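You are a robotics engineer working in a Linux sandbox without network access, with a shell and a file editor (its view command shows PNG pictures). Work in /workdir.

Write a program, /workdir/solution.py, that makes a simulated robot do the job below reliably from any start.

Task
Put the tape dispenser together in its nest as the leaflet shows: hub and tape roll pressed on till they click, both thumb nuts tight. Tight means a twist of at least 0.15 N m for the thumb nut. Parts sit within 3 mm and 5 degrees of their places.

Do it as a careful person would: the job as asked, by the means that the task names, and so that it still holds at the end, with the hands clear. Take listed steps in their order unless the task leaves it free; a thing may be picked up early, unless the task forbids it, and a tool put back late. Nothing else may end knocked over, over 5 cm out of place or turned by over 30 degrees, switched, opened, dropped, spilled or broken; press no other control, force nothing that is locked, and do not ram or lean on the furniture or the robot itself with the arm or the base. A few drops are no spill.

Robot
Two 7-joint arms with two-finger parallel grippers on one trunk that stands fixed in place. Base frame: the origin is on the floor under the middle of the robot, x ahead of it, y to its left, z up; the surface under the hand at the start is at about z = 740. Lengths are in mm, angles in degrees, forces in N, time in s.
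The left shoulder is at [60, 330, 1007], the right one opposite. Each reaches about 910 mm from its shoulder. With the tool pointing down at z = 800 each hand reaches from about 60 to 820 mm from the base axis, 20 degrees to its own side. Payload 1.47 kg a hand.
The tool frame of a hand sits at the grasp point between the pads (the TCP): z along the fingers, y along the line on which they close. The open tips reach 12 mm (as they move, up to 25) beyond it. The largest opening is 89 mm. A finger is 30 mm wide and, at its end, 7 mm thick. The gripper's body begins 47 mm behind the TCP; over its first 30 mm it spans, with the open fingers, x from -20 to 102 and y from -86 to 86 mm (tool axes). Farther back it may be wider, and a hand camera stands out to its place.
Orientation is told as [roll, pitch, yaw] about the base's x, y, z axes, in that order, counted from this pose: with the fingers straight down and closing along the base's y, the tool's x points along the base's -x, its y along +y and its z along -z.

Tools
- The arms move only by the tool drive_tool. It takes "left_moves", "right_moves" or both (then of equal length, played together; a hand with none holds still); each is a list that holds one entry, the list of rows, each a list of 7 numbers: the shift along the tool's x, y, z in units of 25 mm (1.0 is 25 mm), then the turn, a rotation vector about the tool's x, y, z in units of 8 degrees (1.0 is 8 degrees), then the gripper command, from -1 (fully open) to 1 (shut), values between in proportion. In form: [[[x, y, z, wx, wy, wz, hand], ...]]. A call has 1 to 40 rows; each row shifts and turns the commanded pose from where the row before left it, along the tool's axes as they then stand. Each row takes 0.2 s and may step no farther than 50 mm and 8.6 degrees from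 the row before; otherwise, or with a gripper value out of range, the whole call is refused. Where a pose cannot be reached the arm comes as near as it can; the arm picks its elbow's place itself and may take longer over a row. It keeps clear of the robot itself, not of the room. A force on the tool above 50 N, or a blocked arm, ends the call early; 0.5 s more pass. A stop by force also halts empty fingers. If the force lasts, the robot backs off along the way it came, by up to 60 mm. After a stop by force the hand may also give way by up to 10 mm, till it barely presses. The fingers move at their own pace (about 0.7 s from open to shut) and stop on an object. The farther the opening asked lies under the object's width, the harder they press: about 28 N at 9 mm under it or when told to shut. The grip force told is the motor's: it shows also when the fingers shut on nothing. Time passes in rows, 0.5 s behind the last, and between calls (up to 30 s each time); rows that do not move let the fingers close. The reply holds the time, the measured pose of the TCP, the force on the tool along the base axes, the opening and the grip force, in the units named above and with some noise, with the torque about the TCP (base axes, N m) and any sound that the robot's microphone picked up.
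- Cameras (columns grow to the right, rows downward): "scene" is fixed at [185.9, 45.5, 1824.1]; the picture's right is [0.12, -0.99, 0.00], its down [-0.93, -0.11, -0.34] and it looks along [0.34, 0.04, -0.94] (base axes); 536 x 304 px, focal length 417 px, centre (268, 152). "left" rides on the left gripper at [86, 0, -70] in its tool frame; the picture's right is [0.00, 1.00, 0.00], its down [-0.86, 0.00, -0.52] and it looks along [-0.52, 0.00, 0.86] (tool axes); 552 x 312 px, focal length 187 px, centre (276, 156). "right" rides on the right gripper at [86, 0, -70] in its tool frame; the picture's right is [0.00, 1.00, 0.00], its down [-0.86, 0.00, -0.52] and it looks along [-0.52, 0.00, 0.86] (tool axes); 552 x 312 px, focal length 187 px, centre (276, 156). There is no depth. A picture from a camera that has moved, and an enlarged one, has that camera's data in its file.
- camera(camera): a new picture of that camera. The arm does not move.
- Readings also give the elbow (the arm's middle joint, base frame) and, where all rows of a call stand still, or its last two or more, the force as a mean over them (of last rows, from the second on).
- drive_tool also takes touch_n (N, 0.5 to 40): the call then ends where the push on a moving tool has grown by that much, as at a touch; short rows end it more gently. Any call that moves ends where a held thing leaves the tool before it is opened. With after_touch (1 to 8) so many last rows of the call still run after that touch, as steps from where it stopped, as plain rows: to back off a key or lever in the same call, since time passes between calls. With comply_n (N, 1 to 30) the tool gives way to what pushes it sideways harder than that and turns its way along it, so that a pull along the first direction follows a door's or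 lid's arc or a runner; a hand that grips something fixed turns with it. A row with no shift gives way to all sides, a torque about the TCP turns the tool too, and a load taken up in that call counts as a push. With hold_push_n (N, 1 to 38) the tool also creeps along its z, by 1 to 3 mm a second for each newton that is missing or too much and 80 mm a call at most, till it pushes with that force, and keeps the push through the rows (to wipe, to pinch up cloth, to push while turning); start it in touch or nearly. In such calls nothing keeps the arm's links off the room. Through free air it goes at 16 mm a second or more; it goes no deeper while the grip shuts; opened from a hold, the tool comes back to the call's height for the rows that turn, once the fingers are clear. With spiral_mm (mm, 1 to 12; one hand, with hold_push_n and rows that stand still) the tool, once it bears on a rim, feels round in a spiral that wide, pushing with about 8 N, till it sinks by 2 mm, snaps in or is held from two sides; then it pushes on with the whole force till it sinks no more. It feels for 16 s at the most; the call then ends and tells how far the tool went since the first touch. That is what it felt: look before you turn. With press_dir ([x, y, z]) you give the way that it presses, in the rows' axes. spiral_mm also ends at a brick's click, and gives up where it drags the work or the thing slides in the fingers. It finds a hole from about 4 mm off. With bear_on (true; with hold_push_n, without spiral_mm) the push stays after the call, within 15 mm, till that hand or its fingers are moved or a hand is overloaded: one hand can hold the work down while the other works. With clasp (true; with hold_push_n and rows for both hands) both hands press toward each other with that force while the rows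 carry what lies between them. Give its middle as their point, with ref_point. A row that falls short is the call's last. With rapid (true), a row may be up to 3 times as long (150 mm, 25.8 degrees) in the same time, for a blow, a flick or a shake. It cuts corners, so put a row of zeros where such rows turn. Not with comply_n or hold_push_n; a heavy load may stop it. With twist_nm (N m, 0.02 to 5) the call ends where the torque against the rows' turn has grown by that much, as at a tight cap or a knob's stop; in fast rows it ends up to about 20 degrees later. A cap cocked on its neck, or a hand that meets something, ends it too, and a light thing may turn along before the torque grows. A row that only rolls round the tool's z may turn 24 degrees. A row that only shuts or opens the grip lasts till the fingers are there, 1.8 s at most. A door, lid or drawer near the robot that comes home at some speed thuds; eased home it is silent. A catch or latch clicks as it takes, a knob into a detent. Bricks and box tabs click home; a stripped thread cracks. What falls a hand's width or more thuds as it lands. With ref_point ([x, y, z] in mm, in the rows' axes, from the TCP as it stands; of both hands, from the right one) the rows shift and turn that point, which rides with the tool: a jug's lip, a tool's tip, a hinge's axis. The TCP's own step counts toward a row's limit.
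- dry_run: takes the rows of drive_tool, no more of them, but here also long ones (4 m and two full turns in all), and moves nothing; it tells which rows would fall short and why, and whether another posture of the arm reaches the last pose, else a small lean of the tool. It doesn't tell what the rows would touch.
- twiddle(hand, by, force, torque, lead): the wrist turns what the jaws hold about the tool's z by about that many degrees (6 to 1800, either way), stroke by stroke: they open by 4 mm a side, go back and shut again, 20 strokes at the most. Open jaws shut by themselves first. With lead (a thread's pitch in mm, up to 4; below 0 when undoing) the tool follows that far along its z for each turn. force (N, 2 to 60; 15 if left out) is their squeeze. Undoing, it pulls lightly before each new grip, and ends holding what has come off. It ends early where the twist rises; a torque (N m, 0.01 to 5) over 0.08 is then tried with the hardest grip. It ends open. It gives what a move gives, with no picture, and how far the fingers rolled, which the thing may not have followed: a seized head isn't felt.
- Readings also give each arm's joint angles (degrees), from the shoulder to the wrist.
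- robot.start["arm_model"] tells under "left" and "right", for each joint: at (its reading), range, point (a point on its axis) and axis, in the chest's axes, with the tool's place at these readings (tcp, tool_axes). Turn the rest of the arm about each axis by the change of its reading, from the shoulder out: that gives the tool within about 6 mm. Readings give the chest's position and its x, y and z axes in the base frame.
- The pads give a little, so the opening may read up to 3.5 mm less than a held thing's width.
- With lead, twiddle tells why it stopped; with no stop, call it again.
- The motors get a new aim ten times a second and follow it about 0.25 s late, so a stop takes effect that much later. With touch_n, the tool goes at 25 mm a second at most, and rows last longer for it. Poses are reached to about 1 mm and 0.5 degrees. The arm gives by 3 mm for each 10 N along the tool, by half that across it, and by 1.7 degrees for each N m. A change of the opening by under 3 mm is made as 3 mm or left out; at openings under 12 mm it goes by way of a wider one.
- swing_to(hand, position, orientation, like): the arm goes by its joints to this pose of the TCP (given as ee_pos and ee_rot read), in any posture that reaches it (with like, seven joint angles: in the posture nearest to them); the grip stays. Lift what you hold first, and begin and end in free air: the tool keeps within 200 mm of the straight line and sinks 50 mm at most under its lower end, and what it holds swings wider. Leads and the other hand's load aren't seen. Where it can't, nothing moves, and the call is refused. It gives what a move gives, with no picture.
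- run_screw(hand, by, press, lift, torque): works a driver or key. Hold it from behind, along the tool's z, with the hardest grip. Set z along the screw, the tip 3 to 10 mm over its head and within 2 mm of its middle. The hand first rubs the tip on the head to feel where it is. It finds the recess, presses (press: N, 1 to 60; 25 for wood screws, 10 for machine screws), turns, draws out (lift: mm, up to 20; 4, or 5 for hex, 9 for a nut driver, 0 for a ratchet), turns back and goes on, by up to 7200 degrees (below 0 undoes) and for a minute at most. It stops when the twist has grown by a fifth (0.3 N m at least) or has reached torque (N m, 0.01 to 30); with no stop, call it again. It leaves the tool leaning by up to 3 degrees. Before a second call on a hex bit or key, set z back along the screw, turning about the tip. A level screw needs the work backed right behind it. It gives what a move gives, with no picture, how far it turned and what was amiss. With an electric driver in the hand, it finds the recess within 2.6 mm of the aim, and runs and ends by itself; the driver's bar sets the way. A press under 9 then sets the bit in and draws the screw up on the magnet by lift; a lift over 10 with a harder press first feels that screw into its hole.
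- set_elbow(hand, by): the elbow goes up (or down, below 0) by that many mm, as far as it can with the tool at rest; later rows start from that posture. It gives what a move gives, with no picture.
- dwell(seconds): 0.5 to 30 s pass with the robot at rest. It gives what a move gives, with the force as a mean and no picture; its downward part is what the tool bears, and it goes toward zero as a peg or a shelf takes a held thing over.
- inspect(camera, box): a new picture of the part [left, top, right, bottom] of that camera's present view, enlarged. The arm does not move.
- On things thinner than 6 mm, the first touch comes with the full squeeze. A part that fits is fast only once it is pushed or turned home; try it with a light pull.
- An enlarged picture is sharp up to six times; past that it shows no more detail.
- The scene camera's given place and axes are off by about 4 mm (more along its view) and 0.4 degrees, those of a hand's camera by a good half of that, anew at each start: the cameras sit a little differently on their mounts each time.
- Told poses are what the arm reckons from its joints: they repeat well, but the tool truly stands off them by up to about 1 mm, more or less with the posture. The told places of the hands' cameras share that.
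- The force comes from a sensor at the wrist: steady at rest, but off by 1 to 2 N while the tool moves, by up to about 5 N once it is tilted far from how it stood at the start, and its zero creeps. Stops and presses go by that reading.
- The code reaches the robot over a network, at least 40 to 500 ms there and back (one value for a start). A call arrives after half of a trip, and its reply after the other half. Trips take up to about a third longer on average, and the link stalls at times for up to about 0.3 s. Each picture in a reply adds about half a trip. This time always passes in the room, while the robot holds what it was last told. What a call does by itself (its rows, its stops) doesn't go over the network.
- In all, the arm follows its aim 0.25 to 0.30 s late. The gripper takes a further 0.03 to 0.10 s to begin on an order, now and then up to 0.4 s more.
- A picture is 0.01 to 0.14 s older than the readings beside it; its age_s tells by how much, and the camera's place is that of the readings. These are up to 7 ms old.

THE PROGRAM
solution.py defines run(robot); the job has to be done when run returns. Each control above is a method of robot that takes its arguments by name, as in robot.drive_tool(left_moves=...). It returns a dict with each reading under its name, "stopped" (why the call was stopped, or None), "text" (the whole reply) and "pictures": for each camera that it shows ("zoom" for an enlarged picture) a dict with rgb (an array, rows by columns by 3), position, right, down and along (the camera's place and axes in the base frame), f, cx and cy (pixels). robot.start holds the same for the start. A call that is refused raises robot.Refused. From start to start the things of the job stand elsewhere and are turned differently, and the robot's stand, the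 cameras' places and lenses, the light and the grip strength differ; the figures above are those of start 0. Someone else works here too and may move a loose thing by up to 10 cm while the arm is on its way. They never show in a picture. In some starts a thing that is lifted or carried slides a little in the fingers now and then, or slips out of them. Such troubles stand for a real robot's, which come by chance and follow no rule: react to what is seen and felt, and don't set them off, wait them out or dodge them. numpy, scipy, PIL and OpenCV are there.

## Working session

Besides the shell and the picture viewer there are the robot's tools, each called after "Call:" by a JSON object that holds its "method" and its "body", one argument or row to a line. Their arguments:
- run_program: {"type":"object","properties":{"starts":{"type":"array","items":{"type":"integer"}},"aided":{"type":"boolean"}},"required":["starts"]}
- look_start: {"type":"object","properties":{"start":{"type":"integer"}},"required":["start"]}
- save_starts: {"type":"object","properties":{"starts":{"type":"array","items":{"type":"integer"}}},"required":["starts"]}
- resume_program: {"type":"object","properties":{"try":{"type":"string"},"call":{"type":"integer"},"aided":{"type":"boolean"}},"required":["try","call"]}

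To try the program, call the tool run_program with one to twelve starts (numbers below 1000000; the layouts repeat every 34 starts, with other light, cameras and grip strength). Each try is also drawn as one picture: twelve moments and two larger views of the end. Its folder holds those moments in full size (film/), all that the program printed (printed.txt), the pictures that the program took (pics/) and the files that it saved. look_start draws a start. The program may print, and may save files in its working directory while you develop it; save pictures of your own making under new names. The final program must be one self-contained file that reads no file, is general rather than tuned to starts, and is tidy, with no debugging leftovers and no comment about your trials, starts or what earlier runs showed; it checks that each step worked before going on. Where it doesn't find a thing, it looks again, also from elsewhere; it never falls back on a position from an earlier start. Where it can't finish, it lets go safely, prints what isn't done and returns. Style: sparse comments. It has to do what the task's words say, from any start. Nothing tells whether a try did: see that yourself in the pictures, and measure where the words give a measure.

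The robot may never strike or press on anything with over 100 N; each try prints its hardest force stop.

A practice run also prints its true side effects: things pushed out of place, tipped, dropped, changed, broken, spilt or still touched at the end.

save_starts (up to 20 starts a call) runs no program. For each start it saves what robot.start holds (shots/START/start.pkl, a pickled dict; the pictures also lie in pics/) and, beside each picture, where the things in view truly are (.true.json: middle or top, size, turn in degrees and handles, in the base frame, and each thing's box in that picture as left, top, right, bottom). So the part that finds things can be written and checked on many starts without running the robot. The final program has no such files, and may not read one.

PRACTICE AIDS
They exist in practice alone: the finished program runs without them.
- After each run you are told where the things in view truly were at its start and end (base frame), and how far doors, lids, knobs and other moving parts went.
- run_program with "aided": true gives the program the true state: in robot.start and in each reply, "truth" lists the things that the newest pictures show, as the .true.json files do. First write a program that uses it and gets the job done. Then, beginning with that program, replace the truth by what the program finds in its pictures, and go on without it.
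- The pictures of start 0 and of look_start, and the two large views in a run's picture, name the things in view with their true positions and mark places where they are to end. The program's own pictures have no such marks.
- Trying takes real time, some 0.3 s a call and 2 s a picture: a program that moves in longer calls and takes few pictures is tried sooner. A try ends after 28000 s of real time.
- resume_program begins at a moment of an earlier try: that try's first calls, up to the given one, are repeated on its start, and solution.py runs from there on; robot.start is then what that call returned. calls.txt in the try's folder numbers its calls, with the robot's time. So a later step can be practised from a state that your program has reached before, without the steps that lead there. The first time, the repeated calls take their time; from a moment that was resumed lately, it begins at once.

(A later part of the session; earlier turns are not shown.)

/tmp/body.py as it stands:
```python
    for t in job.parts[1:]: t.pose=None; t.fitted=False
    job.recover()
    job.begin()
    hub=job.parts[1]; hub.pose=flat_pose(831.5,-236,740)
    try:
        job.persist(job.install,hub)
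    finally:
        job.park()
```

```bash
cd /workdir; cat src/d_arm.py; cat src/b_parts.py
```

```text
# ---------------------------------------------------------------- arms

OPEN = 89.0
FINGERS_DOWN = np.diag([-1.0, 1.0, -1.0])


class Trouble(Exception):
    """A step did not go as it should, and may be tried again."""


class Lost(Exception):
    """The job can't go on."""


def tip_reach(gap):
    """How far the fingertips stand beyond the TCP; they swing on 55 mm links."""
    return np.sqrt(55 ** 2 - (35.5 - (OPEN - gap) / 2) ** 2) - 30


def hand_boxes(gap):
    """The hand as boxes (x0, x1, y0, y1, z0, z1) in the tool frame, the fingers first."""
    tip, y = tip_reach(gap), gap / 2
    finger = [(-15, 15, y, y + 7.5, tip - 20, tip), (-15, 15, y, y + 12, tip - 45, tip - 20),
              (-19, 19, y, y + 32, -70, tip - 45)]
    mirrored = [(x0, x1, -y1, -y0, z0, z1) for x0, x1, y0, y1, z0, z1 in finger]
    knuckle = 53 + 0.4 * gap
    return np.array(finger + mirrored + [(-25, 25, -52, 52, -80, -47), (-12, 12, -knuckle, knuckle, -72, tip - 54),
                                         (30, 104, -17, 17, -125, -65), (-53, 45, -56, 56, -300, -77)], float)


def clearance(T, gap, points):
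    """The least distance from the hand at pose T to any of the points."""
    P = apply(inv(T), points)
    boxes = hand_boxes(gap)
    outside = np.maximum(np.maximum(boxes[:, None, ::2] - P, P - boxes[:, None, 1::2]), 0)
    return np.sqrt((outside ** 2).sum(2).min(initial=1e6)) if lowest(T, gap) > TABLE_Z + 0.5 else 0.0


def lowest(T, gap):
    """The height of the hand's lowest point."""
    boxes = hand_boxes(gap)
    return T[2, 3] + np.minimum(boxes[:, ::2] * T[2, :3], boxes[:, 1::2] * T[2, :3]).sum(1).min()


def pointing_down(p, yaw, tilt=0.0):
    """A tool pose with the camera toward `yaw`; `tilt` swings the fingers toward the camera's side."""
    return pose(p, turn((0, 0, yaw + 180)) @ FINGERS_DOWN @ turn((0, tilt, 0)))


def tilt_of(T):
    return 180 - lean(T)


def straightened(T):
    """The nearest tool pose with the fingers straight down."""
    return pose(T[:3, 3], turn(unit(np.cross(UP, T[:3, 2])) * tilt_of(T)) @ T[:3, :3])


class Arm:
    def __init__(self, robot, side):
        self.robot, self.side, self.sign = robot, side, 1 if side == "left" else -1
        self.model = {key: np.array(robot.start["arm_model"][side][key], float)
                      for key in ("at", "point", "axis", "tcp", "tool_axes")}
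        self.chest = pose(robot.start["chest position"], np.array(robot.start["chest axes"], float).T)
        self.shoulder = apply(self.chest, self.model["point"][0])
        self.heard, self.load, self.held, self.balked = "", None, None, []
        self.read(robot.start)
        self.aim, self.asked_gap = self.tool, OPEN
        picture = robot.start["pictures"][side]
        self.eye = inv(self.tool) @ camera_pose(picture)
        self.f, self.picture_size = picture["f"], np.array(picture["rgb"].shape[1::-1])
        self.white, self.mount = white_point(picture), np.zeros(6)
        self.home = pointing_down((380, 450 * self.sign, TABLE_Z + 300), 0)

    def read(self, reply):
        def own(name):
            return np.array(reply[f"{self.side}_{name}"], float)
        R = Rotation.from_euler("xyz", own("ee_rot"), degrees=True).as_matrix() @ FINGERS_DOWN
        self.tool, self.gap, self.joints = pose(own("ee_pos"), R), float(own("finger_gap")), own("joint angles")
        self.force, self.stopped = own("contact_force"), reply.get("stopped")
        self.heard += str(reply.get("heard") or "")

    def outward(self, T):
        away = T[:3, 3] - self.shoulder
        return unit(away - T[:3, 2] * (away @ T[:3, 2]))

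    def roll(self, T):
        """The last joint's angle at pose T, counter-clockwise from above."""
        return heading(self.outward(T) @ T[:3, :3])

    def reaches(self, T):
        """Whether the arm takes pose T with its elbow and wrist well bent, clear of the other arm."""
        wrist = T[:3, 3] - 247 * T[:3, 2] - 76 * self.outward(T) - self.shoulder
        span, out = np.linalg.norm(wrist), np.hypot(*wrist[:2])
        if span > 640 or out < 150 or abs(self.roll(T)) > 150 or T[1, 3] * self.sign < -200:
            return False
        slope = np.arctan2(wrist[2], out) - np.arccos((351 ** 2 + span ** 2 - 298 ** 2) / (702 * span)) - 0.22
        pointing = np.arctan2(T[2, 2], T[:2, 2] @ wrist[:2] / out)
        return np.degrees(slope - pointing) > 8

    def posture(self, T):
        """Joint angles for pose T with the elbow straight up."""
        def miss(x):
            tool = pose(self.model["tcp"], self.model["tool_axes"].T)
            changes = np.insert(x, 2, 0) - self.model["at"]
            for point, axis, change in reversed(list(zip(self.model["point"], self.model["axis"], changes))):
                tool = pose(point, turn(axis * change)) @ pose(-point) @ tool
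            off = inv(T) @ self.chest @ tool
            return np.r_[off[:3, 3], 5 * turn_vector(off[:3, :3])]
        way = self.model["axis"][0][2]
        guess = [way * heading(T[:3, 3] - self.shoulder), 20, 100, 0, 60, -way * self.roll(T)]
        return np.insert(least_squares(miss, guess).x, 2, 0)

    def swing(self, T):
        angles = Rotation.from_matrix(T[:3, :3] @ FINGERS_DOWN).as_euler("xyz", degrees=True)
        self.read(self.robot.swing_to(hand=self.side, position=T[:3, 3].tolist(), orientation=angles.tolist(),
                                      like=self.posture(T).tolist()))
        self.aim = self.tool if self.stopped else T

    def play(self, poses, **options):
        """Drives through the poses, one a row. Tells whether they all ran."""
        for first in range(0, len(poses), 40):
            rows = []
            for T in poses[first:first + 40]:
                step, self.aim = inv(self.aim) @ T, T
                rows.append(np.r_[step[:3, 3] / 25, turn_vector(step[:3, :3]) / 8, 1 - 2 * self.asked_gap / OPEN])
            self.read(self.robot.drive_tool(**{f"{self.side}_moves": [np.array(rows).tolist()]}, **options))
            if self.stopped:
                self.aim = self.tool
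                return False
        return True

    def line(self, A, B, stride=48.0):
        """Poses from A to B that start and end gently and turn the way the wrist can."""
        yaw = self.roll(B) - self.roll(A) + heading(B[:3, 3] - self.shoulder) - heading(A[:3, 3] - self.shoulder)
        yaw += turn_vector(turn(-yaw * UP) @ B[:3, :3] @ A[:3, :3].T)[2]
        rest, shift = turn_vector(turn(-yaw * UP) @ B[:3, :3] @ A[:3, :3].T), B[:3, 3] - A[:3, 3]
        length = max(np.linalg.norm(shift) / stride, np.linalg.norm(yaw * UP + rest) / 8.4)
        paces = [0.25]
        while sum(paces) < length:
            paces.insert(len(paces) // 2, 0.55 if len(paces) < 3 else 1.0)
        return [pose(A[:3, 3] + t * shift, turn(t * yaw * UP) @ turn(t * rest) @ A[:3, :3])
                for t in np.cumsum(paces) / sum(paces)]

    def move(self, *goals, stride=48.0, **options):
        poses = [T for A, B in zip((self.aim,) + goals, goals) for T in self.line(A, B, stride)]
        if not self.play(poses + poses[-1:], **options):
            raise Trouble(f"the {self.side} arm was stopped: {self.stopped}")
        if np.linalg.norm(self.tool[:3, 3] - self.aim[:3, 3]) > 8:
            self.aim = self.tool
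            raise Trouble(f"the {self.side} arm fell short")

    def lower(self, T):
        """Goes down among the things, slowly enough to stop at a touch."""
        self.move(T, touch_n=10)

    def settle(self, T):
        """Comes down to T in steps, each of which takes out what the one before missed by."""
        offset = np.zeros(3)
        for go, rise in ((self.lower, 9), (self.move, 6), (self.move, 3), (self.move, 0)):
            go(pose(offset + rise * UP) @ T)
            miss = (T[:3, 3] - self.tool[:3, 3]) * (1, 1, 0)
            offset += 0.7 * miss
        note("settled", miss, offset)

    def feel(self, shift, force=4.0, stride=4.0):
        """Shifts the tool till it touches something. Tells whether it got all the way."""
        return self.play(self.line(self.aim, pose(shift) @ self.aim, stride), touch_n=force)

    def spiral(self):
        """Presses down lightly and feels round till the load sinks in."""
        self.play([self.aim] * 10, hold_push_n=8, spiral_mm=4, press_dir=(-self.tool[2, :3]).tolist())
        self.aim = self.tool

    def withdraw(self, shift):
        """Backs out of a contact; the command may have run ahead of the tool there."""
        goal = pose(shift) @ self.tool
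        for _ in range(3):
            self.play(self.line(self.aim, goal, 12) + [goal] * 2)
            if np.linalg.norm(self.tool[:3, 3] - goal[:3, 3]) < 1.5:
                break
            self.aim = self.tool

    def steer(self, more, give, **push):
        """Pushes down by `more` newtons, at `give` mm for each, steering against the way the arm bends."""
        outward = self.outward(self.tool)
        shift = 0.2 * self.force * (1, 1, 0) - more * (0.27 * outward + give * UP)
        T = pose(self.aim[:3, 3] + shift, turn(0.06 * more * np.cross(UP, outward)) @ self.aim[:3, :3])
        return self.play(self.line(self.aim, T, 1.2) + [T] * 2, **push)

    def bear(self, force):
        """Brings the fingertips down on what lies close under them, with a light force."""
        force += self.force[2]
        if not self.feel(-8 * UP, 3, 1.5):
            for _ in range(2):
                self.steer(force - self.force[2], 0.55)

    def press(self, done):
        """Presses down ever harder till `done`."""
        start = self.aim
        for force in (8, 14, 20, 25, 30, 34, 38, 40, 42):
            push = {"hold_push_n": force, "bear_on": True} if force <= 38 else {}
            if not self.steer(force - self.force[2], 0 if push else 0.7, **push) or done():
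                break
        self.play(self.line(self.aim, raised(start, 0.85 * max(self.force[2], 0)), 6))
        self.aim = start

    def jaws(self, gap):
        self.asked_gap = float(np.clip(gap, 0, OPEN))
        self.play([self.aim])

    def look(self, at=None, covers=()):
        """A view from the hand's camera, enlarged on the points `at` if given."""
        if at is None:
            reply, name = self.robot.camera(camera=self.side), self.side
        else:
            Q, size = apply(inv(self.tool @ self.eye @ small_move(self.mount)), at), self.picture_size
            pixels = np.clip(Q[:, :2] / np.maximum(Q[:, 2:], 1) * self.f + size / 2, 0, size)
            half = size / 2 * np.clip(((np.ptp(pixels, axis=0) + 20) / size).max(), 1 / 6, 1)
            middle = np.clip((pixels.min(0) + pixels.max(0)) / 2, half, size - half)
            window = np.round(np.r_[middle - half, middle + half]).astype(int).tolist()
            reply, name = self.robot.inspect(camera=self.side, box=window), "zoom"
        picture = reply["pictures"][name]
        self.tool = camera_pose(picture) @ inv(self.eye)
        fingers = Shape(*[(z0, z1 + 1, box(x0 - 1, x1 + 1, y0 - 0.5, y1 + 2))
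                          for x0, x1, y0, y1, z0, z1 in hand_boxes(self.gap)[:7]])
        return View(picture, self.white, self.mount, [(self.tool, fingers), *covers])


# ---------------------------------------------------------------- the dispenser

TABLE_Z = 740.0
STUD_A, STUD_B, PIN, STOP_PIN = (-78, -33), (-43, 41), (-54, -45), (-26, 55)
STUD_TOP = 73
FRAME_OUTLINE = np.vstack([[(15.9, 43.2), (-26.25, 58.6), (-48.2, 49.9), (-77.4, 25.2), (-98.2, -5.5), (-88.5, -37.0),
                            (-84.75, -42.6), (-55.1, -52.1), (8.1, -45.2)], arc(46.1, -66, 58, 11)])
FRAME_WALL = [(-95.5, -8.2), (-85.3, 4.5), (-75.5, 22.75), (-56.3, 38.7),
              (-59.0, 41.0), (-77.3, 24.7), (-87.2, 7.1), (-98.4, -6.0)]
PLATE_OUTLINE = np.array([(-31.7, -9.8), (-19.9, -19.7), (-20.8, -40.9), (-16.0, -45.7), (-8.2, -45.7),
                          (3.8, -35.8), (9.7, -20.0), (10.8, -3.5), (16.0, 17.6), (31.9, 33.5),
                          (30.9, 43.3), (24.3, 47.2), (16.4, 44.3), (-10.9, 21.0), (-21.1, 2.8)])
PLATE_HOLES = ((-12.0, -36.7), (23.0, 37.3))
COVER_AXIS, COVER_EYE = (0, -38), (-43, 3)
FRAME_IN_NEST = flat_pose(25.07, -4.91, 12)


def tube(z0, z1, outer, inner, at=(0, 0)):
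    return z0, z1, circle(outer, at), circle(inner, at)


def face(z, *loops):
    return Shape((z - 0.1, z, *loops))


LIGHT, DARK, PLAIN = 1, -1, 0
UPRIGHT, ON_SIDE, ON_BACK, ON_HEAD = np.eye(3), turn((0, 90, 0)), turn((-90, 0, 0)), turn((0, 180, 0))
ARCHED, ON_END = (turn((90, 0, 0)) @ turn((0, 0, angle)) for angle in (7.7, 100))


class Kind:
    """A kind of thing. `body` is its bulk and `patch` what shows in its colour. `marks` are the outlines that
    fix its pose, each with what lies inside it: a colour, or LIGHT, DARK or PLAIN for a bare edge. It looks the
    same every `turns` degrees (0 if round), and `falls` are the ways it lies after a fall."""

    def __init__(self, name, colour, body, marks=None, patch=None, turns=0, falls=()):
        self.name, self.colour, self.body, self.turns = name, colour, body, turns
        self.rests = [UPRIGHT, *falls]
        self.patch = patch or body
        self.marks = marks or [(self.patch, colour)]
        low, high = body.corners.min(0), body.corners.max(0)
        self.middle, self.height = (low + high) / 2, high[2]
        self.radius = np.linalg.norm(body.corners - self.middle, axis=1).max()
        self.flip = pose(self.height * UP, turn((0, 180, 0)))

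    def lying(self, rest, at, yaw):
        """Its pose on the table, turned by `rest` and then by `yaw`, with its middle over `at`."""
        R = turn(yaw * UP) @ rest
        return pose((*(at - R @ self.middle)[:2], TABLE_Z - (self.body.corners @ R[2]).min()), R)

    def sunk(self, T):
        """How far it would reach below the table's top at pose T."""
        return TABLE_Z - apply(T, self.body.corners)[:, 2].min()

    def rest_at(self, T):
        return max(self.rests, key=lambda rest: rest[2] @ T[2, :3]) if toppled(T) else UPRIGHT

    def marks_at(self, T):
        return self.marks[:1] if toppled(T) else self.marks


BOARD = box(-99.9, 99.9, -79.9, 79.9)
RIM = [grown(FRAME_OUTLINE, by) + FRAME_IN_NEST[:2, 3] for by in (11.1, 0.7)]
NEST = Kind("nest", "wood", Shape((0, 12, BOARD), (12, 17, *RIM)), turns=360,
            marks=[(face(12, BOARD), "wood")], patch=face(12, BOARD, RIM[0]) + face(12, RIM[1]))
REST = Kind("plate rest", "wood", turns=180,
            body=Shape((0, 4, box(-30, 30, -45, 45)), (4, 14, box(-30, 30, -26, -18)), (4, 14, box(-30, 30, 18, 26))))

FRAME_PLASTIC = Shape((5, 57, FRAME_WALL), (5, 41, circle(5, n=12)), (5, 20, circle(2.5, STOP_PIN, 8)))
FRAME_STEEL = Shape((5, 55, circle(2.5, PIN, 12)),
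                    *[(5, z, circle(r, at, 12)) for at in (STUD_A, STUD_B) for z, r in ((57, 4), (STUD_TOP, 3))])
FRAME = Kind("frame", "orange", Shape((0, 5, FRAME_OUTLINE)) + FRAME_PLASTIC + FRAME_STEEL, turns=360,
             patch=Shape((0, 5, FRAME_OUTLINE)) + FRAME_PLASTIC)
NESTED_FRAME_MARKS = [(face(5, FRAME_OUTLINE) + FRAME_PLASTIC, LIGHT)]

HUB_STEPS = ((0, 2, 42.1), (2, 32, 37.3), (32, 35, 36.5), (35, 38, 35.7))
HUB = Kind("hub", "orange", Shape(*[tube(*step, 34) for step in HUB_STEPS], (0, 38, circle(10))),
           marks=[(Shape(*[(z0, z1, circle(r)) for z0, z1, r in HUB_STEPS]), "orange"), (face(38, circle(33.95)), DARK),
                  (face(37.8, circle(9.85)), LIGHT), (face(36.9, circle(5.15)), DARK)])
TAPE = Kind("tape roll", "yellow", Shape(tube(0, 48, 49.4, 38)), patch=face(48, circle(49.2), circle(40.7)),
            marks=[(face(48, circle(49.2)), PLAIN), (face(48, circle(40.7)), PLAIN)],
            falls=[turn((0, 15, 0)), turn((0, 32, 0))])
SLEEVE = Kind("guide sleeve", "grey", Shape((0, 50, circle(6.5))), patch=face(50, circle(7)), falls=[ON_SIDE],
              marks=[(Shape((0.5, 49.5, circle(6.45))), PLAIN), (face(50, circle(6.15)), LIGHT),
                     (face(50, circle(3.93)), DARK)])
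ROLLER = Kind("rubber roller", "grey", Shape((0, 50, circle(14))), falls=[ON_SIDE],
              marks=[(Shape((0.4, 49.7, circle(13.95))), PLAIN), (face(48.8, circle(4.32)), DARK)])
COVER_WALL = np.vstack([arc(56, 23.5, 130.7, 20, COVER_AXIS), arc(53.2, 130.7, 23.5, 20, COVER_AXIS)])
COVER = Kind("palm cover", "blue", Shape((0, 50, COVER_WALL), (0, 50, circle(7.35, COVER_EYE))), turns=360,
             falls=[ON_BACK, ARCHED])
RIB_MIDDLE, RIB_HEADING = (-3.0, 0.5), 64.7
RIB = apply(flat_pose(*RIB_MIDDLE, 0, RIB_HEADING), np.c_[box(-15, 15, -6, 6), np.zeros(4)])[:, :2]
PLATE = Kind("side plate", "blue", Shape((0, 4, PLATE_OUTLINE), (4, 13, RIB)), turns=360,
             marks=[(Shape((0.4, 3.8, PLATE_OUTLINE), (3.8, 12, RIB)), "blue"),
                    (Shape(*[(3.7, 3.8, circle(3.6, hole)) for hole in PLATE_HOLES]), PLAIN)])
NUT = Kind("thumb nut", "grey", Shape((0, 12, circle(11.5))), falls=[ON_SIDE],
           marks=[(Shape((2.2, 11.4, circle(11.4))), PLAIN), (face(12, circle(3.2)), DARK)])
NUT_COLLAR = [(face(12, circle(8)), PLAIN)]  # shows only on a nut that lies upside down
PLATE_AT = np.subtract(STUD_A, PLATE_HOLES[0])
ASSEMBLED_MARKS = [(Shape((57.4, 60.8, PLATE_OUTLINE + PLATE_AT), (60.8, 69, RIB + PLATE_AT)), "blue"),
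                   (face(55.7, circle(49.2)), PLAIN), (face(55.7, circle(40.7)), PLAIN)]
LEAFLET_WIDTH = 420
LEAFLET = np.array([(0.48 * z - 2, y, z) for z in steps(0, 270, 8)
                    for y in steps(-LEAFLET_WIDTH / 2 - 5, LEAFLET_WIDTH / 2 + 5, 8)])
KINDS = (NEST, REST, FRAME, HUB, TAPE, SLEEVE, ROLLER, COVER, PLATE, NUT)
```

Call:
{"method": "resume_program", "body": {
  "try": "048_start180",
  "call": 475,
  "aided": true
}}

```text
start 180: the program ran to its end; ended at 952 s after 210 calls; force stops 0; side effects: none; picture: runs/072_start180/film.png
truly, at the start (base frame, mm): dispenser frame middle [416.0, 262.0, 776.0], turned -143.0 degrees; guide sleeve middle [556.0, 239.0, 765.0], turned 126.0 degrees; rubber roller middle [731.0, 214.0, 765.0], turned -168.0 degrees; palm cover middle [726.0, 89.0, 765.0], turned 161.0 degrees; side plate middle [364.0, -199.0, 746.0], turned 56.0 degrees; roll hub middle [495.0, -119.0, 759.0], turned 26.0 degrees; spare tape roll middle [584.0, -340.0, 764.0], turned 0.0 degrees; thumb nut middle [748.0, -318.0, 746.0], turned 178.0 degrees; thumb nut middle [598.0, -257.0, 746.0], turned -106.0 degrees
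truly, at the end (base frame, mm): dispenser frame middle [594.0, 41.0, 788.0], turned -90.0 degrees; guide sleeve middle [546.0, 69.0, 783.0], turned 112.0 degrees; rubber roller middle [558.0, 94.0, 783.0], turned 102.0 degrees; palm cover middle [627.0, 15.0, 783.0], turned -93.0 degrees; side plate middle [594.0, 81.0, 816.0], turned -91.0 degrees; roll hub middle [591.0, 15.0, 777.0], turned 40.0 degrees; spare tape roll middle [591.0, 15.0, 784.0], turned 30.0 degrees; thumb nut middle [558.0, 93.0, 818.0], turned 166.0 degrees; thumb nut middle [632.0, 58.0, 819.0], turned -169.0 degrees; plate rest middle [710.0, -130.0, 747.0], turned -90.0 degrees; dispenser leaflet middle [906.0, 19.0, 873.0], turned -90.0 degrees
-168.0 819.0 04 | -48.0 819.0 04 | 72.0 819.0 03 | -168.0 819.0 03 | 
2019:01(1,0) 2082:01(-2,-1) 2145:01(1,-1) 2172:02!(-14,0) 2172:02!(-7,-1) 2173:02(23,-1) 2173:02(22,0) 2172:02!(-9,0)
```

```bash
cd /workdir; for r in runs/04[3-9]* runs/05* runs/06* runs/07*; do echo "== $r"; head -c 900 $r/printed.txt; echo; done 2>/dev/null | head -c 26000
```

```text
== runs/043_start180
{'name': 'thumb nut', 'centre': [632.0, 58.0, 819.0], 'size': [23.0, 23.0, 12.0], 'yaw': -116.0, 'tilt': 0, 'foot_top_z': [813.0, 825.0]}
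Traceback (most recent call last):
  File "solution.py", line 16, in run
    y0=r['right_ee_rot'][2]
       ~^^^^^^^^^^^^^^^^
KeyError: 'right_ee_rot'

== runs/044_start180
{'name': 'thumb nut', 'centre': [632.0, 58.0, 819.0], 'size': [23.0, 23.0, 12.0], 'yaw': -116.0, 'tilt': 0, 'foot_top_z': [813.0, 825.0]}
shut -74.1 0.02 22.4  (-116.0, 819.0) [-90.0, -93.0, -90.0]
27.6
t -91.9 0.12 22.4  (-134.0, 819.0) [-90.0, -94.0, -90.0]
s -93.7 0.15 22.4  (-136.0, 819.0) [-91.0, -94.0, -91.0]
s -95.9 0.11 22.4  (-138.0, 819.0) [-91.0, -94.0, -91.0]
s -97.9 0.13 22.4  (-140.0, 819.0) [-91.0, -94.0, -91.0]
s -99.6 0.13 22.4  (-141.0, 819.0) [-91.0, -94.0, -91.0]
s -101.7 0.11 22.4  (-143.0, 819.0) [-91.0, -94.0, -91.0]
s -103.7 0.12 22.4  (-145.0, 819.0) [-91.0, -94.0, -91.0]
s -105.7 0.09 22.4  (-147.0, 819.0) [-91.0, -94.0, -91.0]
s -107.9 0.11 22.4  (-150.0, 819.0) [-91.0, -94.0, -91.0]
s -109.6 0.13 22.4  (-151.0, 819.0) [-91.0, -94.0, -91.0]
s -111.7 0.16 22.4  (-153.0, 819.0) [-91.0, -94.0, -91.0]
s -113.8 0.12 22.4  (-156.0, 819.0) [-91.0, -94.0, -91.0]
s -115
== runs/045_start180
{'name': 'thumb nut', 'centre': [632.0, 58.0, 819.0], 'size': [23.0, 23.0, 12.0], 'yaw': -116.0, 'tilt': 0, 'foot_top_z': [813.0, 825.0]}
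shut -74.1 0.01 22.4   (-116.0, 819.0) [-90.0, -93.0, -90.0]
s -83.5 0.11 22.4   (-125.0, 819.0) [-91.0, -94.0, -91.0]
s -93.7 0.12 22.4   (-135.0, 819.0) [-91.0, -94.0, -91.0]
s -103.8 0.12 22.4   (-146.0, 819.0) [-91.0, -94.0, -91.0]
s -113.6 0.12 22.4   (-155.0, 819.0) [-91.0, -94.0, -91.0]
s -123.6 0.18 22.4   (-165.0, 819.0) [-91.0, -94.0, -91.0]
s -133.7 0.14 22.4   (-174.0, 819.0) [-91.0, -94.0, -91.0]
s -143.4 0.21 22.9   (179.0, 819.0) [-91.0, -94.0, -91.0]
s -153.5 0.15 22.9   (176.0, 819.0) [-91.0, -94.0, -91.0]
s -163.7 0.13 22.9   (175.0, 819.0) [-91.0, -94.0, -91.0]
s -173.7 0.19 22.4   (173.0, 819.0) [-91.0, -94.0, -91.0]
s 176.4 0.22 22.9   (169.0, 819.0) [-91.0, -94.0, -91.0]
s 166.3 0.17 22.9   (165.0, 819.0) [-91.0, -94.0, -91.0]
dwe
== runs/046_start180
grip 27.8 -107.0
8:2 16:4 24:3 26:24 26:16 26:20 26:30 [0.9, 1.7, -0.6]
26:23 26:18 26:41 26:29 26:20 26:25 26:34 [-0.3, 0.5, -0.6]
26:23 26:19 26:39 26:28 26:19 26:24 26:35 [-0.3, 0.8, -0.7]
26:22 26:17 26:38 26:29 26:20 26:25 26:33 [-0.5, 0.7, -0.8]
26:21 26:20 26:39 26:30 26:19 26:25 26:34 [-0.2, 0.4, -0.7]
26:20 26:19 26:34 26:26 26:19 26:24 26:35 [-0.1, 0.5, -0.9]
26:22 26:18 26:35 26:28 26:19 26:25 26:34 [-0.1, 0.5, -0.8]
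undo 24:-14 17:-17 9:-1 1:0 -7:1 -15:-2 -23:1 -31:-2 -39:0 -47:-1 -55:2 -63:-1 -71:-1 -79:-1 -87:0 -95:-2 -104:-1 -111:0 -119:0 -128:0 -135:0 -143:1 -151:0 -159:-1 -167:-2 -175:1 -183:0 -191:1

== runs/047_start180
grip 27.7 21.0
80.0 0.03
88:1 96:3 104:4 112:4 120:3 127:6 135:6 143:13 151:9 159:11 167:14 175:15 181:14 188:14 196:8 [-0.1, -0.3, -0.6]
203:17 209:22 212:19 215:18 216:13 217:17 221:20 225:14 227:18 228:16 229:18 232:23 234:26 236:9 238:11 [0.0, -0.4, -0.7]
239:21 241:23 247:0 254:11 261:10 270:6 278:9 285:8 293:20 300:8 309:9 316:8 324:10 326:27 326:18 [-1.4, -1.0, -0.6]
326:31 326:33 326:24 326:-3 326:32 326:25 326:14 326:3 326:38 326:25 326:17 326:21 326:36 326:28 326:23 [-2.9, -0.8, -0.6]
326:32 326:31 326:25 326:21 326:45 326:38 327:30 327:32 328:56 331:71 331:65 330:59 331:75 336:118 341:96 [-12.5, -9.3, 7.0]
331:22 332:43 332:41 331:31 331:39 331:44 331:38 331:30 331:58 334:78 335:97 341:141 347:180 354:225 357:42 [-3.8, -4.2, 4.4]
undo 330:-8 323:-6 317:-2 313:-12 308:-12 301:-14 294:-10 286:-6 278:-7 270:-9 262:-2 255:-4 247:-5 239:-7 232:-8 246:-3 238:-6 231:-9 224:-8 217:-8 
== runs/048_start180

== runs/049_start180
(2,16,8,24)0 grip 27.7 21.0
[{'name': 'side plate', 'centre': [594.0, 81.0, 816.0], 'size': [64.0, 91.0, 13.0], 'yaw': -90.0, 'tilt': 2, 'foot_top_z': [808.0, 824.0]}]
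(2,15,7,23)80 0.03
87:0 (2,15,7,24)95:3 103:4 111:4 119:5 (2,16,7,24)127:8 135:7 (3,16,7,24)143:10 151:12 (3,16,7,25)159:12 167:13 (3,16,6,25)174:18 180:11 (3,16,7,24)188:-2 (3,15,6,24)196:1 [-3.8, -1.2, 0.7]
(4,15,5,25)203:17 208:22 211:20 212:15 213:11 215:20 219:19 (4,15,5,26)222:18 225:18 226:15 227:18 230:25 (5,15,5,26)233:22 234:20 235:14 [-0.2, -0.2, -0.4]
236:20 238:23 240:21 241:17 241:17 243:23 245:24 247:21 247:16 248:24 250:25 251:23 252:17 252:19 254:27 [0.5, -2.3, -0.1]
254:24 255:18 255:20 257:26 (4,15,6,25)260:10 266:9 (4,15,5,25)271:3 (4,15,5,26)272:0 (5,15,5,26)272:16 274:28 275:25 275:18 275:22 277:29 279:31 [0.6, -1.8, -0.4]
279

== runs/050_start180
True 790.1218329210499
True 791.080002576376
False 791.080002576376
the left arm fell short

== runs/051_start180
True 790.2355924546309
True 791.0797275092907
False 791.0797275092907
the left arm fell short

== runs/052_start180
[{'name': 'dispenser frame', 'centre': [594.0, 42.0, 788.0], 'size': [144.0, 110.0, 73.0], 'yaw': -90.0, 'tilt': 0, 'foot_top_z': [752.0, 825.0]}, {'name': 'side plate', 'centre': [594.0, 81.0, 815.0], 'size': [64.0, 91.0, 13.0], 'yaw': -90.0, 'tilt': 5, 'foot_top_z': [805.0, 826.0]}, {'name': 'thumb nut', 'centre': [631.0, 59.0, 819.0], 'size': [23.0, 23.0, 12.0], 'yaw': 56.0, 'tilt': 1, 'foot_top_z': [812.0, 825.0]}, {'name': 'thumb nut', 'centre': [557.0, 94.0, 819.0], 'size': [23.0, 23.0, 12.0], 'yaw': -131.0, 'tilt': 0, 'foot_top_z': [812.0, 825.0]}]
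True 790.2795344968068
True 791.1414310972237

== runs/053_start180
5 [-1.8  0.7  4.2] 846.8 [(4, [594.0, 81.0, 815.0], [806.0, 825.0])]
10 [-4.7 -1.4 10.1] 846.8 [(3, [594.0, 81.0, 815.0], [806.0, 825.0])]
20 [-7.3 -4.1 20.6] 846.8 [(2, [595.0, 83.0, 816.0], [808.0, 824.0])]
30 [-10.3  -5.6  30.4] 846.8 [(1, [596.0, 83.0, 816.0], [809.0, 823.0])]
[(5, [594.0, 81.0, 815.0], [805.0, 826.0])]
2 [(5, [594.0, 81.0, 815.0], [805.0, 826.0])]
10 [(5, [594.0, 81.0, 815.0], [805.0, 826.0])]
30 [(5, [594.0, 81.0, 815.0], [805.0, 826.0])]

== runs/054_start180

== runs/055_start180
(1,16,8,23)0 grip 27.7 109.0
(1,16,8,24)81 -0.02
(1,16,8,23)88:3 96:2 104:3 (2,16,8,24)112:2 (2,16,7,24)120:3 128:3 (3,16,7,24)136:1 144:2 (3,16,6,25)152:1 160:0 168:2 (4,16,6,25)176:0 (4,16,7,26)184:3 192:3 200:2 [-2.7, -0.5, -1.6]
(3,16,8,25)208:2 216:3 224:3 (4,16,8,25)232:3 (4,17,8,27)240:1 248:4 (4,17,8,26)256:4 264:5 272:11 (4,17,8,27)279:9 (4,18,8,27)285:12 (4,17,8,27)292:21 299:19 (4,17,8,26)306:20 312:22 [-0.3, 0.2, -0.5]
315:19 317:19 318:16 319:19 (4,17,8,27)323:26 326:21 (4,18,8,27)329:21 329:17 330:23 (4,18,8,28)331:29 (4,18,8,27)333:27 333:14 333:19 (4,17,8,27)334:31 335:29 [-0.5, 0.2, -0.5]
335

== runs/056_start180
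[(0,88),(1,16)]0 grip 27.7 109.0 [631.5  57.7 841.8]
pre [(0,89),(2,16)]121:2 [(0,88),(4,17)]241:1
6 [(0,89),(4,17)]313:25 [(0,88),(4,17)]321:11 [(0,88),(4,18)]329:17 332:24 [(0,88),(4,17)]335:25 [(0,89),(4,17)]338:26
24 [(0,88),(4,17)]339:30 340:27 341:25 [(0,89),(4,17)]343:21 345:15 [(0,88),(4,17)]346:21
346

== runs/057_start180
[(0,88),(1,16)]0 grip 27.7 109.0 [631.5  57.7 841.8]
24 [(0,89),(2,16)]121:-3 [(0,88),(4,17)]241:-1 312:27 315:24 [(0,89),(4,17)]318:23 [(0,88),(4,17)]321:7 324:15 326:16 [(0,89),(4,17)]328:15 [(0,88),(4,18)]330:20
329

== runs/058_start180
[(0,88),(1,16)]0 grip 27.7 109.0 [631.5  57.7 841.8]
pre [(0,89),(2,16)]121:-3 [(0,88),(4,17)]241:-1
314 [0.01, -0.09, 0.21] [-0.4, -0.3, -0.8] None
[(0,88),(4,18)]330 [-0.05, -0.07, 0.22] [0.0, -2.4, -0.4] None
[(0,88),(4,17)]335 [-0.04, -0.06, 0.27] [0.1, -2.3, -0.5] None
340 [-0.01, -0.06, 0.34] [0.0, -0.9, -0.5] None
347 [-0.04, -0.06, 0.23] [-0.1, -1.2, -0.7] None
[(0,89),(4,17)]354 [-0.07, -0.08, 0.17] [-0.1, -2.4, -0.7] None
[(0,88),(4,17)]359 [-0.06, -0.05, 0.22] [-0.1, -0.2, -0.8] None
[(0,89),(4,17)]365 [-0.09, -0.04, 0.2] [-2.5, -1.0, -0.7] None
[(0,88),(4,17)]365

== runs/059_start180
[(0,88),(4,17)]0 grip 28.0 104.0 [631.4  58.1 842.2]
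5 0.3  | 9 0.32  | [(0,89),(4,17)]12 0.27  | [(0,88),(4,17)]13 0.24  | 15 0.19  | 17 0.08  | [(0,89),(4,17)]19 0.18  | 21 0.18  | [(0,88),(4,17)]23 0.2  | 25 0.24  | 25

== runs/060_start180
[(0,88),(4,17)]0 grip 28.0 79.0 [631.4  58.1 841.6]
[(0,89),(4,17)]-3:-21 -4:-18 -4:-18 [(0,88),(4,17)]-5:-15 -6:-16 -6:-10 -6:-15 -7:-17 -8:-23 -9:-27 -10:-24 [(0,89),(4,17)]-11:-22 [(0,89),(4,18)]-12:-22 -13:-16 -13:-21 -14:-18 -15:-16 -15:-15 -16:-12 -16:-9 [(0,89),(5,18)]-16:-17 -17:-26 -18:-22 -20:-33
[(0,88),(5,18)]-20

== runs/061_start174
yaw0 -23.0 0-144:24 288-432:23 576-720:22 1008-1152:21 1297-1441:20 1729-1873:19 2017-2149:18! 2149-2155:19! 2155-2160:18! 2160-2161:18! 2161-2161:18! 2161-2160:18! yaw1 -23.0
yaw0 1.0 0-144:24 433-577:23 720-864:22 1153-1297:21 1728-1873:20 1873-2017:19 2017-2148:19! 2148-2155:19! 2155-2160:19! 2160-2160:19! 2160-2160:19! 2160-2159:19! yaw1 2.0

== runs/061_start176
yaw0 39.0 0-144:24 287-432:23 576-720:22 1008-1152:21 1296-1440:20 1728-1872:19 2016-2152:19! 2152-2157:19! 2157-2160:18! 2160-2159:18! 2159-2159:18! 2159-2160:18! yaw1 39.0
yaw0 -78.0 0-144:24 431-575:23 719-864:22 1152-1296:21 1440-1584:20 1872-2016:19 2016-2151:19! 2151-2155:19! 2161-2159:19! yaw1 -77.0

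== runs/061_start178
yaw0 2.0 0-144:24 288-432:23 721-865:22 1009-1153:21 1441-1586:20 1730-1874:19 2017-2146:18! 2146-2155:18! 2155-2161:19 2161-2161:18! 2161-2160:18! 2160-2160:18! yaw1 2.0
yaw0 -144.0 0-144:24 432-576:23 721-865:22 1153-1297:21 1442-1586:20 1873-2017:19 2017-2156:19! 2156-2159:19! 2161-2160:19! yaw1 -144.0

== runs/061_start180
yaw0 -137.0 0-144:24 289-433:23 577-721:22 1009-1154:21 1297-1441:20 1729-1873:19 2017-2155:18! 2155-2159:19! 2159-2161:18 2161-2160:18! 2160-2160:18! 2160-2160:18! yaw1 -137.0
yaw0 -136.0 0-144:24 432-576:23 720-863:22 1152-1296:21 1440-1584:20 1871-2015:19 2015-2156:19! 2156-2160:19! 2161-2159:19! yaw1 -135.0

== runs/062_start174

A 2057:1 2117:1 2178:2 2181:1! 2182:1! 2182:1 2182:1 2182:1 2181:1! 
B 2141:3! 2161:3! 2189:3 2202:3 2213:3 2212:3! 
== runs/062_start175

B 2162:4 2257:4! 2272:4! 2306:4 2309:4 2311:4 2310:4! 
A 2049:5 2058:5! 2087:5! 2115:5 2138:5 2159:4 2158:4! 
== runs/062_start176

A 2019:2 2084:2 2127:1! 2157:2 2167:2! 2172:2! 2173:2 2173:2 2173:2 2171:2! 
B 2145:3! 2169:3! 2210:4 2219:4 2230:4 2230:4! 
== runs/062_start177

B 2154:4! 2184:4 2259:4! 2267:4! 2304:4 2318:4 2325:4 2325:4! 
A 1959:5! 1989:5 1992:5! 2021:5 2022:5! 2050:5 2051:5! 2058:5! 2091:5 2117:5 2126:5 2125:5! 
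== runs/062_start178

B 2159:4 2258:4! 2267:4! 2288:4 2305:4 2319:4 2318:4! 
B 2519:4! 2519:4! 2528:4 2532:4 2535:4 2534:4! 
B 2519:4! 2521:4! 2530:4 2534:4 2538:4 2537:4! 
B 2878:4! 2879:4! 2890:4 2894:4 2897:4 2896:4! the thumb nut does not get tight

== runs/062_start179

A 2047:1 2113:1 2167:2! 2171:2! 2172:2 2172:2 2172:2 2171:2! 
B 2142:3! 2172:3! 2195:4 2214:4 2224:4 2223:4! 
== runs/063_start175
[(0,88),(4,15)]0 grip 27.5 179.0 [556.   95.  841.6]
A 2:18 2:18 2:17 2:16 2:16 2:16 2:19 2:19
1

== runs/064_start180
119(2,16):-1
149(3,16):-2 179(3,16):-1 209(3,16):-2
5 [-0.4 -0.4  5.4] 1.3 209(2,15) 
15 [-3.8 -3.2 15.3] 1.1 209(1,16) 
209(3,16)
217(3,16):-1 225(3,16):-2 233(4,16):0 241(4,17):1 249(4,17):4 257(4,17):3 265(4,17):4 273(4,17):6

== runs/065_start180
119(2,16):-2
239(4,18):2
270(4,17):4 286(4,18):6
5 [-2.3 -1.4  5.1] 1.4 285(2,16) 
10 [-3.2 -2.3  9.6] 1.3 285(2,16) 
15 [-5.1 -2.5 15.3] 1.7 285(1,16) 
22 [-5.6 -3.1 21.9] 1.6 285(1,16) 
30 [-6.6 -3.3 29.5] 1.8 284(2,16) 
284(4,18)
292(4,17):12 299(4,17):9 307(4,17):11 310(4,17):11 312(4,17):11 313(4,17):10 314(4,17):12 316(4,17):13 318(4,17):13 320(4,17):13 321(4,17):13 322(4,17):14
323(4,17):14 326(4,17):16 327(4,18):16 328(4,18):14 328(4,18):13 330(4,18):16 331(4,18):16 331(4,18):14 331(4,18):15 332(4,18):19 333(4,18):15 333(4,17):14
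331(4,17):-4 330(4,17):-6 328(4,18):-4 325(4,18):-6 323(4,17):2

== runs/066_start180
119(2,15):-2
127(3,15):1 135(3,15):3 143(3,15):7 151(2,15):0 159(2,15):2
touch [ 0.3 -0.4 -0.8] [-0.6 -0.4  0.1] 158(2,15)
push [ 0.9  2.1 -2.2] [-2.   0.1  9.3] 158(2,15)
turn [ 1.5  1.  -0.8] [-1.9 -1.4  9.8] 22.9 False 171(1,16)
open [ 1.6  1.2 -0.4] [-0.4  0.1 -0.8]
171(2,15):6 176(2,15):6 183(2,15):8 189(2,15):9
touch [-2.6 -0.8 -0.9] [-1.8 -0.3  2. ] 187(2,15)
push [-1.7  2.8 -3.1] [-4.9  1.  15.1] 187(2,15)
turn [-0.5  2.1 -1.3] [-4.2 -0.1 14.9] 23.1 False 199(1,16)
open [-2.   1.1 -1.8] [-2.6 -1.   0. ]
; bear(22)
              ~~~~^^^^
  File "solution.py", line 1702, in bear
    arm.aim = arm.tool; arm.withdraw(T[:3, 3] - arm.tool[:3, 3]); arm.move(first)
                                                                  ~~~~~~~~^^^^^^^
  File "solution.py", line 767, in move
    raise Trouble(f"the {self.side} arm was stopped: {self.stopped}")
<run_path>.Trouble: the right arm 
== runs/067_start180
120(2,15):-4
140(3,15):2 160(3,15):5 171(4,15):7 186(4,15):7
push [ 1.2  1.3 -5.2] [-2.9 -1.  12.2] 186(2,15) turn [ 1.6  0.2 -4.1] [-2.5 -1.7 12. ] 22.9 False 211(1,16) 211(4,15):12 212(4,15):11
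push [ 1.2  2.  -5.2] [-4.  -1.7 11.3] 212(1,15) turn [ 1.8  0.8 -4. ] [-3.3 -2.3 11.5] 23.1 False 236(1,16) 236(5,15):13 238(5,15):14
push [ 1.1  2.1 -5.3] [-4.2 -1.3 15. ] 237(1,15) turn [ 2.4  1.5 -4.1] [-3.2 -1.5 16. ] 23.1 False 260(1,16) 261(5,15):19 262(5,15):19
push [ 1.3  3.  -5.2] [-4.8 -1.1 15.6] 261(1,16) turn [ 1.8  2.2 -3.9] [-4.3 -2.1 15.6] 22.9 False 283(1,16) 285(5,15):22 285(5,15):1
push [ 1.4  2.5 -5.7] [-4.7 -1.1 15.4] 285(1,16) turn [ 2.2  1.7 -4.2] [-4.  -2.4 16.6] 22.4 False 306(1,16) 297(5,15):20 297(5,15):24
push [ 1.4  2.2 -5.6] [-3.8 -1.2 15.2] 296(1,16) turn [ 2.3  1.5 -4.1] [-3.  -2.1 14.9] 23.1 False 320(1,16) 319(4,15):37 319(4,15):30
push [ 1.2  2.7 -5.8] [-4.7 -0
== runs/068_start180
165(3,15) 827.7 [631.1, 57.9, 841.3] ['fingers rolled: 151.0', 'strokes: 3', 'stopped: the twist at the wrist rose to the torque asked for']
181(4,15) 840.4 [631.0, 57.1, 840.8] ['fingers rolled: 10.0', 'strokes: 2', 'stopped: the twist at the wrist rose to the torque asked for']
220(4,15) 860.8 [631.0, 58.1, 840.9] ['fingers rolled: 200.0', 'strokes: 2']
232(5,15) 880.2 [631.3, 57.5, 840.5] ['fingers rolled: 200.0', 'strokes: 2']
240(5,15) 908.6 [630.9, 57.7, 840.3] ['fingers rolled: 200.0', 'strokes: 3']

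== runs/069_start180
2148:03!(-3,0) 2167:03!(-1,-1) 2191:02(6,7) 2213:02(8,6) 2237:02(11,6) 2259:02(8,6) 2283:02(9,8) 2306:02(11,8) 2309:02!(-3,0) 2310:02!(-4,0) 2309:02!(-1,0) 2312:05(23,-1) 2313:05(18,0) 2311:05!(-7,0) 
== runs/070_start180
2040:01(5,5) 2063:01(10,5) 2087:01(8,5) 2110:01(9,5) 2134:02(8,5) 2157:02(9,5) 2180:02(7,4) 2204:02(6,5) 2228:02(5,5) 2251:02(13,5) 2275:02(11,4) 2297:02(10,5) 2320:02(14,6) 2333:02!(-6,0) 2356:02(12,6) 2377:02(12,5) 2381:02!(-3,0) 2381:02!(-5,0) 2381:02!(-6,0) 2382:05(18,-1) 2382:05(22,-1) 2381:05!(-9,-1) 
== runs/071_start180
-1:-9 -2:-6 -3:-10 -4:-11 -5:-12 -6:-9 -7:-9 -8:-7 -9:-12 -10:-9 -11:-9 -12:-11 -13:-8 -14:-7 -15:-10 -16:-8
-19:-7 -20:-13 -21:-10 -22:-10 -23:-13 -24:-12 -25:-15 -26:-11 -27:-12 -28:-9 -29:-13 -29:-10 -31:-12 -32:-11 -33:-10 -34:-14
-31:11 -29:11 -27:12 -25:12 -23:13 -21:14 -19:18 -17:17 -15:16 -13:17 -11:17 -9:16
-9:16 -8:16 -7:19 -6:16 -5:17 -4:18 -3:20 -1:22 0:21 1:30 1:37 1:44
1:29 1:26 1:30 1:30 1:28 1:25 1:29 1:28 1:25 1:33 1:37 1:42

== runs/072_start180
-168.0 819.0 04 | -48.0 819.0 04 | 72.0 819.0 03 | -168.0 819.0 03 | 
2019:01(1,0) 2082:01(-2,-1) 2145:01(1,-1) 2172:02!(-14,0) 2172:02!(-7,-1) 2173:02(23,-1) 2173:02(22,0) 2172:02!(-9,0) 
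```

```bash
cd /workdir/dev; cat mkres.py | cut -c1-250; echo ------; cat head_x.py; echo -----; cat body_b.py; echo -----; cat body_side.py; echo ----; cat side.py
```

```text
"""usage: mkres.py RUN body.py : appends a resume harness (everything fitted) to solution.py"""
from show import *
import base64,zlib,subprocess
run=sys.argv[1]; s=pickle.load(open('/workdir/shots/0/start.pkl','rb'))
log=open(f'/workdir/runs/{run}/log.txt').read()
import re
mounts={m[1]:[float(x) for x in m[2].split()] for m in re.finditer(r'# calibrated (\w+) \[(.*?)\]',log)}
m=re.search(r'# calibrated left.*<(\S+) (\S+) .* (\S+)>',log); nest=[float(x) for x in m.groups()]
subprocess.run('/workdir/build.sh')
open('/workdir/solution.py','a').write(f'''
def _run(robot):
    robot.start=dict(robot.start); robot.start["arm_model"]={s['arm_model']!r}
    robot.start["pictures"]={{side:robot.camera(camera=side)["pictures"][side] for side in ("left","right")}}
    job=Job(robot)
    for arm in job.arms: arm.mount[:]={mounts!r}[arm.side]
    job.nest.pose=flat_pose({nest[0]},{nest[1]},740,{nest[2]}); job.nest.fitted=True
    for t in job.parts: t.pose=job.seat(t); t.fitted=True
'''+open(sys.argv[2]).read())
------
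    job.leaflet = apply(flat_pose(815, 20, 740, 0), LEAFLET)
    arm = min(job.arms, key=lambda a: a.tool[2, 3]); other = job.arms[arm is job.arms[0]]
    first = arm.tool.copy(); st = {'s': 0}
    def truth():
        t = robot.camera(camera=arm.side)['truth']
        n = min((x for x in t if x['name'] == 'thumb nut'), key=lambda x: np.hypot(*(x['centre'][:2] - first[:2, 3])))
        st['s'] += (st.get('y', n['yaw']) - n['yaw'] + 150) % 360 - 150; st['y'] = n['yaw']
        return '%d%s' % (st['s'], str([(x['tilt'], int(x['centre'][2]) - 800) for x in t if x['name'] == 'side plate']).replace(' ', '')[1:-1])
    def turn_by(n, step):
        arm.jaws(0); o = []
        for i in range(n):
            arm.play([arm.aim @ flat_pose(0, 0, a / 360, a) for a in steps(0, step, 4 if abs(step) < 30 else 20)[1:]])
            tq = robot.dwell(seconds=0.5)[arm.side + '_wrist_torque'][2]
            o.append('%s:%d' % (truth(), round(100 * tq)))
        arm.jaws(27); arm.play([first @ flat_pose(0, 0, 0, a) for a in steps(n * step, 0, 22)]); print(*o)
    arm.asked_gap = 27; truth()
-----
    job.leaflet = apply(flat_pose(job.nest.pose[0, 3] + 215, job.nest.pose[1, 3], 740, 0), LEAFLET)
    play = Arm.play; st = {'nut': job.parts[-1]}
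    def seen(arm):
        t = robot.camera(camera=arm.side).get('truth') or []
        n = min((x for x in t if x['name'] == 'thumb nut'), key=lambda x: np.hypot(*(x['centre'][:2] - arm.tool[:2, 3])))
        return n, ''.join(str(x['tilt']) for x in t if x['name'] in ('side plate', 'dispenser frame'))
    def play2(self, poses, **k):
        if 'twist_nm' in k and 'y' not in st:
            st.update(y=seen(self)[0]['yaw'], s=0)
        r = play(self, poses, **k)
        if 'twist_nm' in k and st['nut'].turned > 1950:
            tq = [l for l in _LOG if 'twist_nm' in l][-1].split('] [')[3].split(']')[0].split(',')[2]
            n, pl = seen(self)
            guess = st['s'] or st['nut'].turned
            st['s'] = guess + (st['y'] - n['yaw'] - guess + 90) % 360 - 90
            print('%d:%s%s(%d,%d)' % (st['s'], pl, '' if r else '!', round(100 * float(tq)), round(self.force[2])), end=' ')
        return r
    Arm.play = play2
    job.persist(job.install, job.parts[-1])
    job.persist(job.install, job.cover)
    job.park()
-----
    job.leaflet = apply(flat_pose(815, 20, 740, 0), LEAFLET)
    for arm in job.arms: job.let_go(arm)
    print([x for x in robot.camera(camera='right')['truth'] if x['name'] in ('side plate','dispenser frame','thumb nut')])
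    ims = []
    for arm, target, h, d, spots in ((job.arms[1], (557, 93, 812), -25, 165, [(557, 93, 810)]),
                                     (job.arms[0], (600, 75, 812), 245, 190, [(557, 93, 810), (628, 60, 810)])):
        eye = np.array(target) - d * np.array([np.cos(np.radians(h)), np.sin(np.radians(h)), 0])
        T = pointing_down(eye, h + 180, -38) @ pose(-arm.eye[:3, 3])
        print(arm.reaches(T), lowest(T, OPEN))
        try:
            job.travel(arm, job.aloft(T)); arm.lower(T)
            for s in spots:
                ims.append(arm.look(np.array([s], float)).picture['rgb'])
        except Trouble as t: print(t)
----
import glob,sys,numpy as np
from PIL import Image
rows=[]
for r in sys.argv[1:]:
    fs=sorted(glob.glob(f'/workdir/runs/{r}*/pics/*zoom.png'))[-3:]
    rows.append(np.hstack([np.array(Image.open(f).convert('RGB').rotate(180))[:230] for f in fs]))
a=np.vstack(rows)/255.
Image.fromarray((a**0.7*255).astype('uint8')).save('/workdir/dev/a.png')
```

```bash
cd /workdir; grep -h "calibrated left" runs/03[78]*/log.txt runs/04[12]*/log.txt | sed 's/.*</</' | sort | awk '{print $1,$2,$(NF-1)}' | tr '\n' ';'; echo; for r in 044 046 047 055 063 064 070 071; do echo $r; head -3 runs/${r}*/calls.txt | cut -c1-200; wc -l runs/${r}*/calls.txt; done; grep -n "stroke" runs/042_start180/log.txt | cut -c1-70 | awk 'NR%3==0' | head -30
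```

```text
<594.3 -60.1 0.0;<594.5 -59.0 -90.0>;<594.5 -9.5 -90.2>;<594.5 39.0 -0.0;<594.5 39.9 -0.0;<594.5 90.1 -0.0;<594.6 90.0 -89.9>;<594.7 -10.4 -0.0;<594.7 -9.6 -89.9>;<594.7 139.6 0.0;<594.7 40.5 -90.1>;<594.7 89.8 -90.0>;<594.8 -10.2 -0.0;<594.8 -59.1 0.0;<594.8 -9.2 -89.8>;<594.8 140.2 -90.0>;<594.8 39.6 -90.2>;<594.8 40.5 -89.9>;<594.8 90.3 0.0;<594.9 140.0 0.0;<594.9 39.5 -0.0;<595.0 138.8 -90.1>;<595.0 40.4 0.0;<595.1 39.8 -89.9>;<595.1 39.9 -90.0>;<595.1 39.9 -90.2>;<595.1 40.7 -90.0>;<595.2 -60.0 -0.0;<595.2 42.0 -89.7>;<595.3 -59.7 -0.0;<595.3 -9.2 0.0;<595.3 40.1 -90.3>;<595.4 -10.1 -89.7>;<595.4 39.4 -0.0;<595.5 39.2 -0.0;<595.5 88.5 -0.0;<595.7 140.6 -89.9>;<595.8 -60.5 -89.8>;<595.8 40.5 -0.0;<644.0 90.4 -90.0>;<644.1 90.1 -89.8>;<644.2 89.8 -90.3>;<644.3 89.7 0.0;<644.5 90.2 -0.0;<644.6 90.0 0.0;<645.0 -9.5 -89.9>;<645.0 90.6 0.0;<645.0 90.7 0.0;
044
1 2.2 s drive_tool
2 3.9 s drive_tool
3 7.6 s swing_to
672 runs/044_start180/calls.txt
046
1 2.2 s drive_tool
2 3.9 s drive_tool
3 7.6 s swing_to
631 runs/046_start180/calls.txt
047
1 2.2 s drive_tool
2 3.9 s drive_tool
3 7.6 s swing_to
835 runs/047_start180/calls.txt
055
1 2.2 s drive_tool
2 3.9 s drive_tool
3 7.6 s swing_to
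488 runs/055_start180/calls.txt
063
1 2.0 s drive_tool
2 3.4 s drive_tool
3 7.1 s swing_to
928 runs/063_start175/calls.txt
064
1 2.2 s drive_tool
2 3.9 s drive_tool
3 7.6 s swing_to
451 runs/064_start180/calls.txt
070
1 2.2 s drive_tool
2 3.9 s drive_tool
3 7.6 s swing_to
773 runs/070_start180/calls.txt
071
1 2.2 s drive_tool
2 3.9 s drive_tool
3 7.6 s swing_to
903 runs/071_start180/calls.txt
439:# stroke 188.75 62.82 True [-0.60 0.10 0.00] 22.90 
454:# stroke 377.61 62.92 True [0.40 0.90 -0.20] 22.90 
469:# stroke 566.46 63.02 True [0.20 -0.30 0.60] 22.40 
484:# stroke 755.22 62.92 True [0.80 0.00 0.00] 22.90 
499:# stroke 944.17 62.82 True [-0.40 1.20 0.00] 22.90 
514:# stroke 1132.83 62.82 True [0.30 0.30 -0.10] 22.00 
529:# stroke 1321.58 62.92 True [0.10 -1.50 -0.30] 22.90 
544:# stroke 1510.44 62.82 True [0.20 -0.40 0.10] 22.90 
559:# stroke 1699.29 62.92 True [-0.30 1.80 1.70] 22.40 
574:# stroke 1888.05 62.92 True [0.50 0.00 0.20] 22.90 
589:# stroke 2077.40 63.12 True [0.00 -0.10 -0.60] 22.90 
604:# stroke 2171.46 4.72 False [-1.20 -0.40 0.10] 22.90 
619:# stroke 2212.31 13.72 True [0.20 0.40 -0.10] 22.40 
692:# stroke 288.00 143.95 True [0.20 -0.50 0.00] 22.40 
707:# stroke 719.96 143.95 True [-0.30 0.00 0.00] 22.90 
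722:# stroke 1152.32 144.35 True [-2.20 -1.40 0.10] 22.90 
737:# stroke 1584.37 144.05 True [-0.10 -0.10 -0.10] 22.40 
752:# stroke 2016.43 144.05 True [0.00 -0.70 -0.30] 22.90 
767:# stroke 2194.99 13.85 True [-1.70 -1.90 0.20] 22.40 
782:# stroke 2223.44 0.75 False [-0.30 0.80 0.10] 22.90 
```

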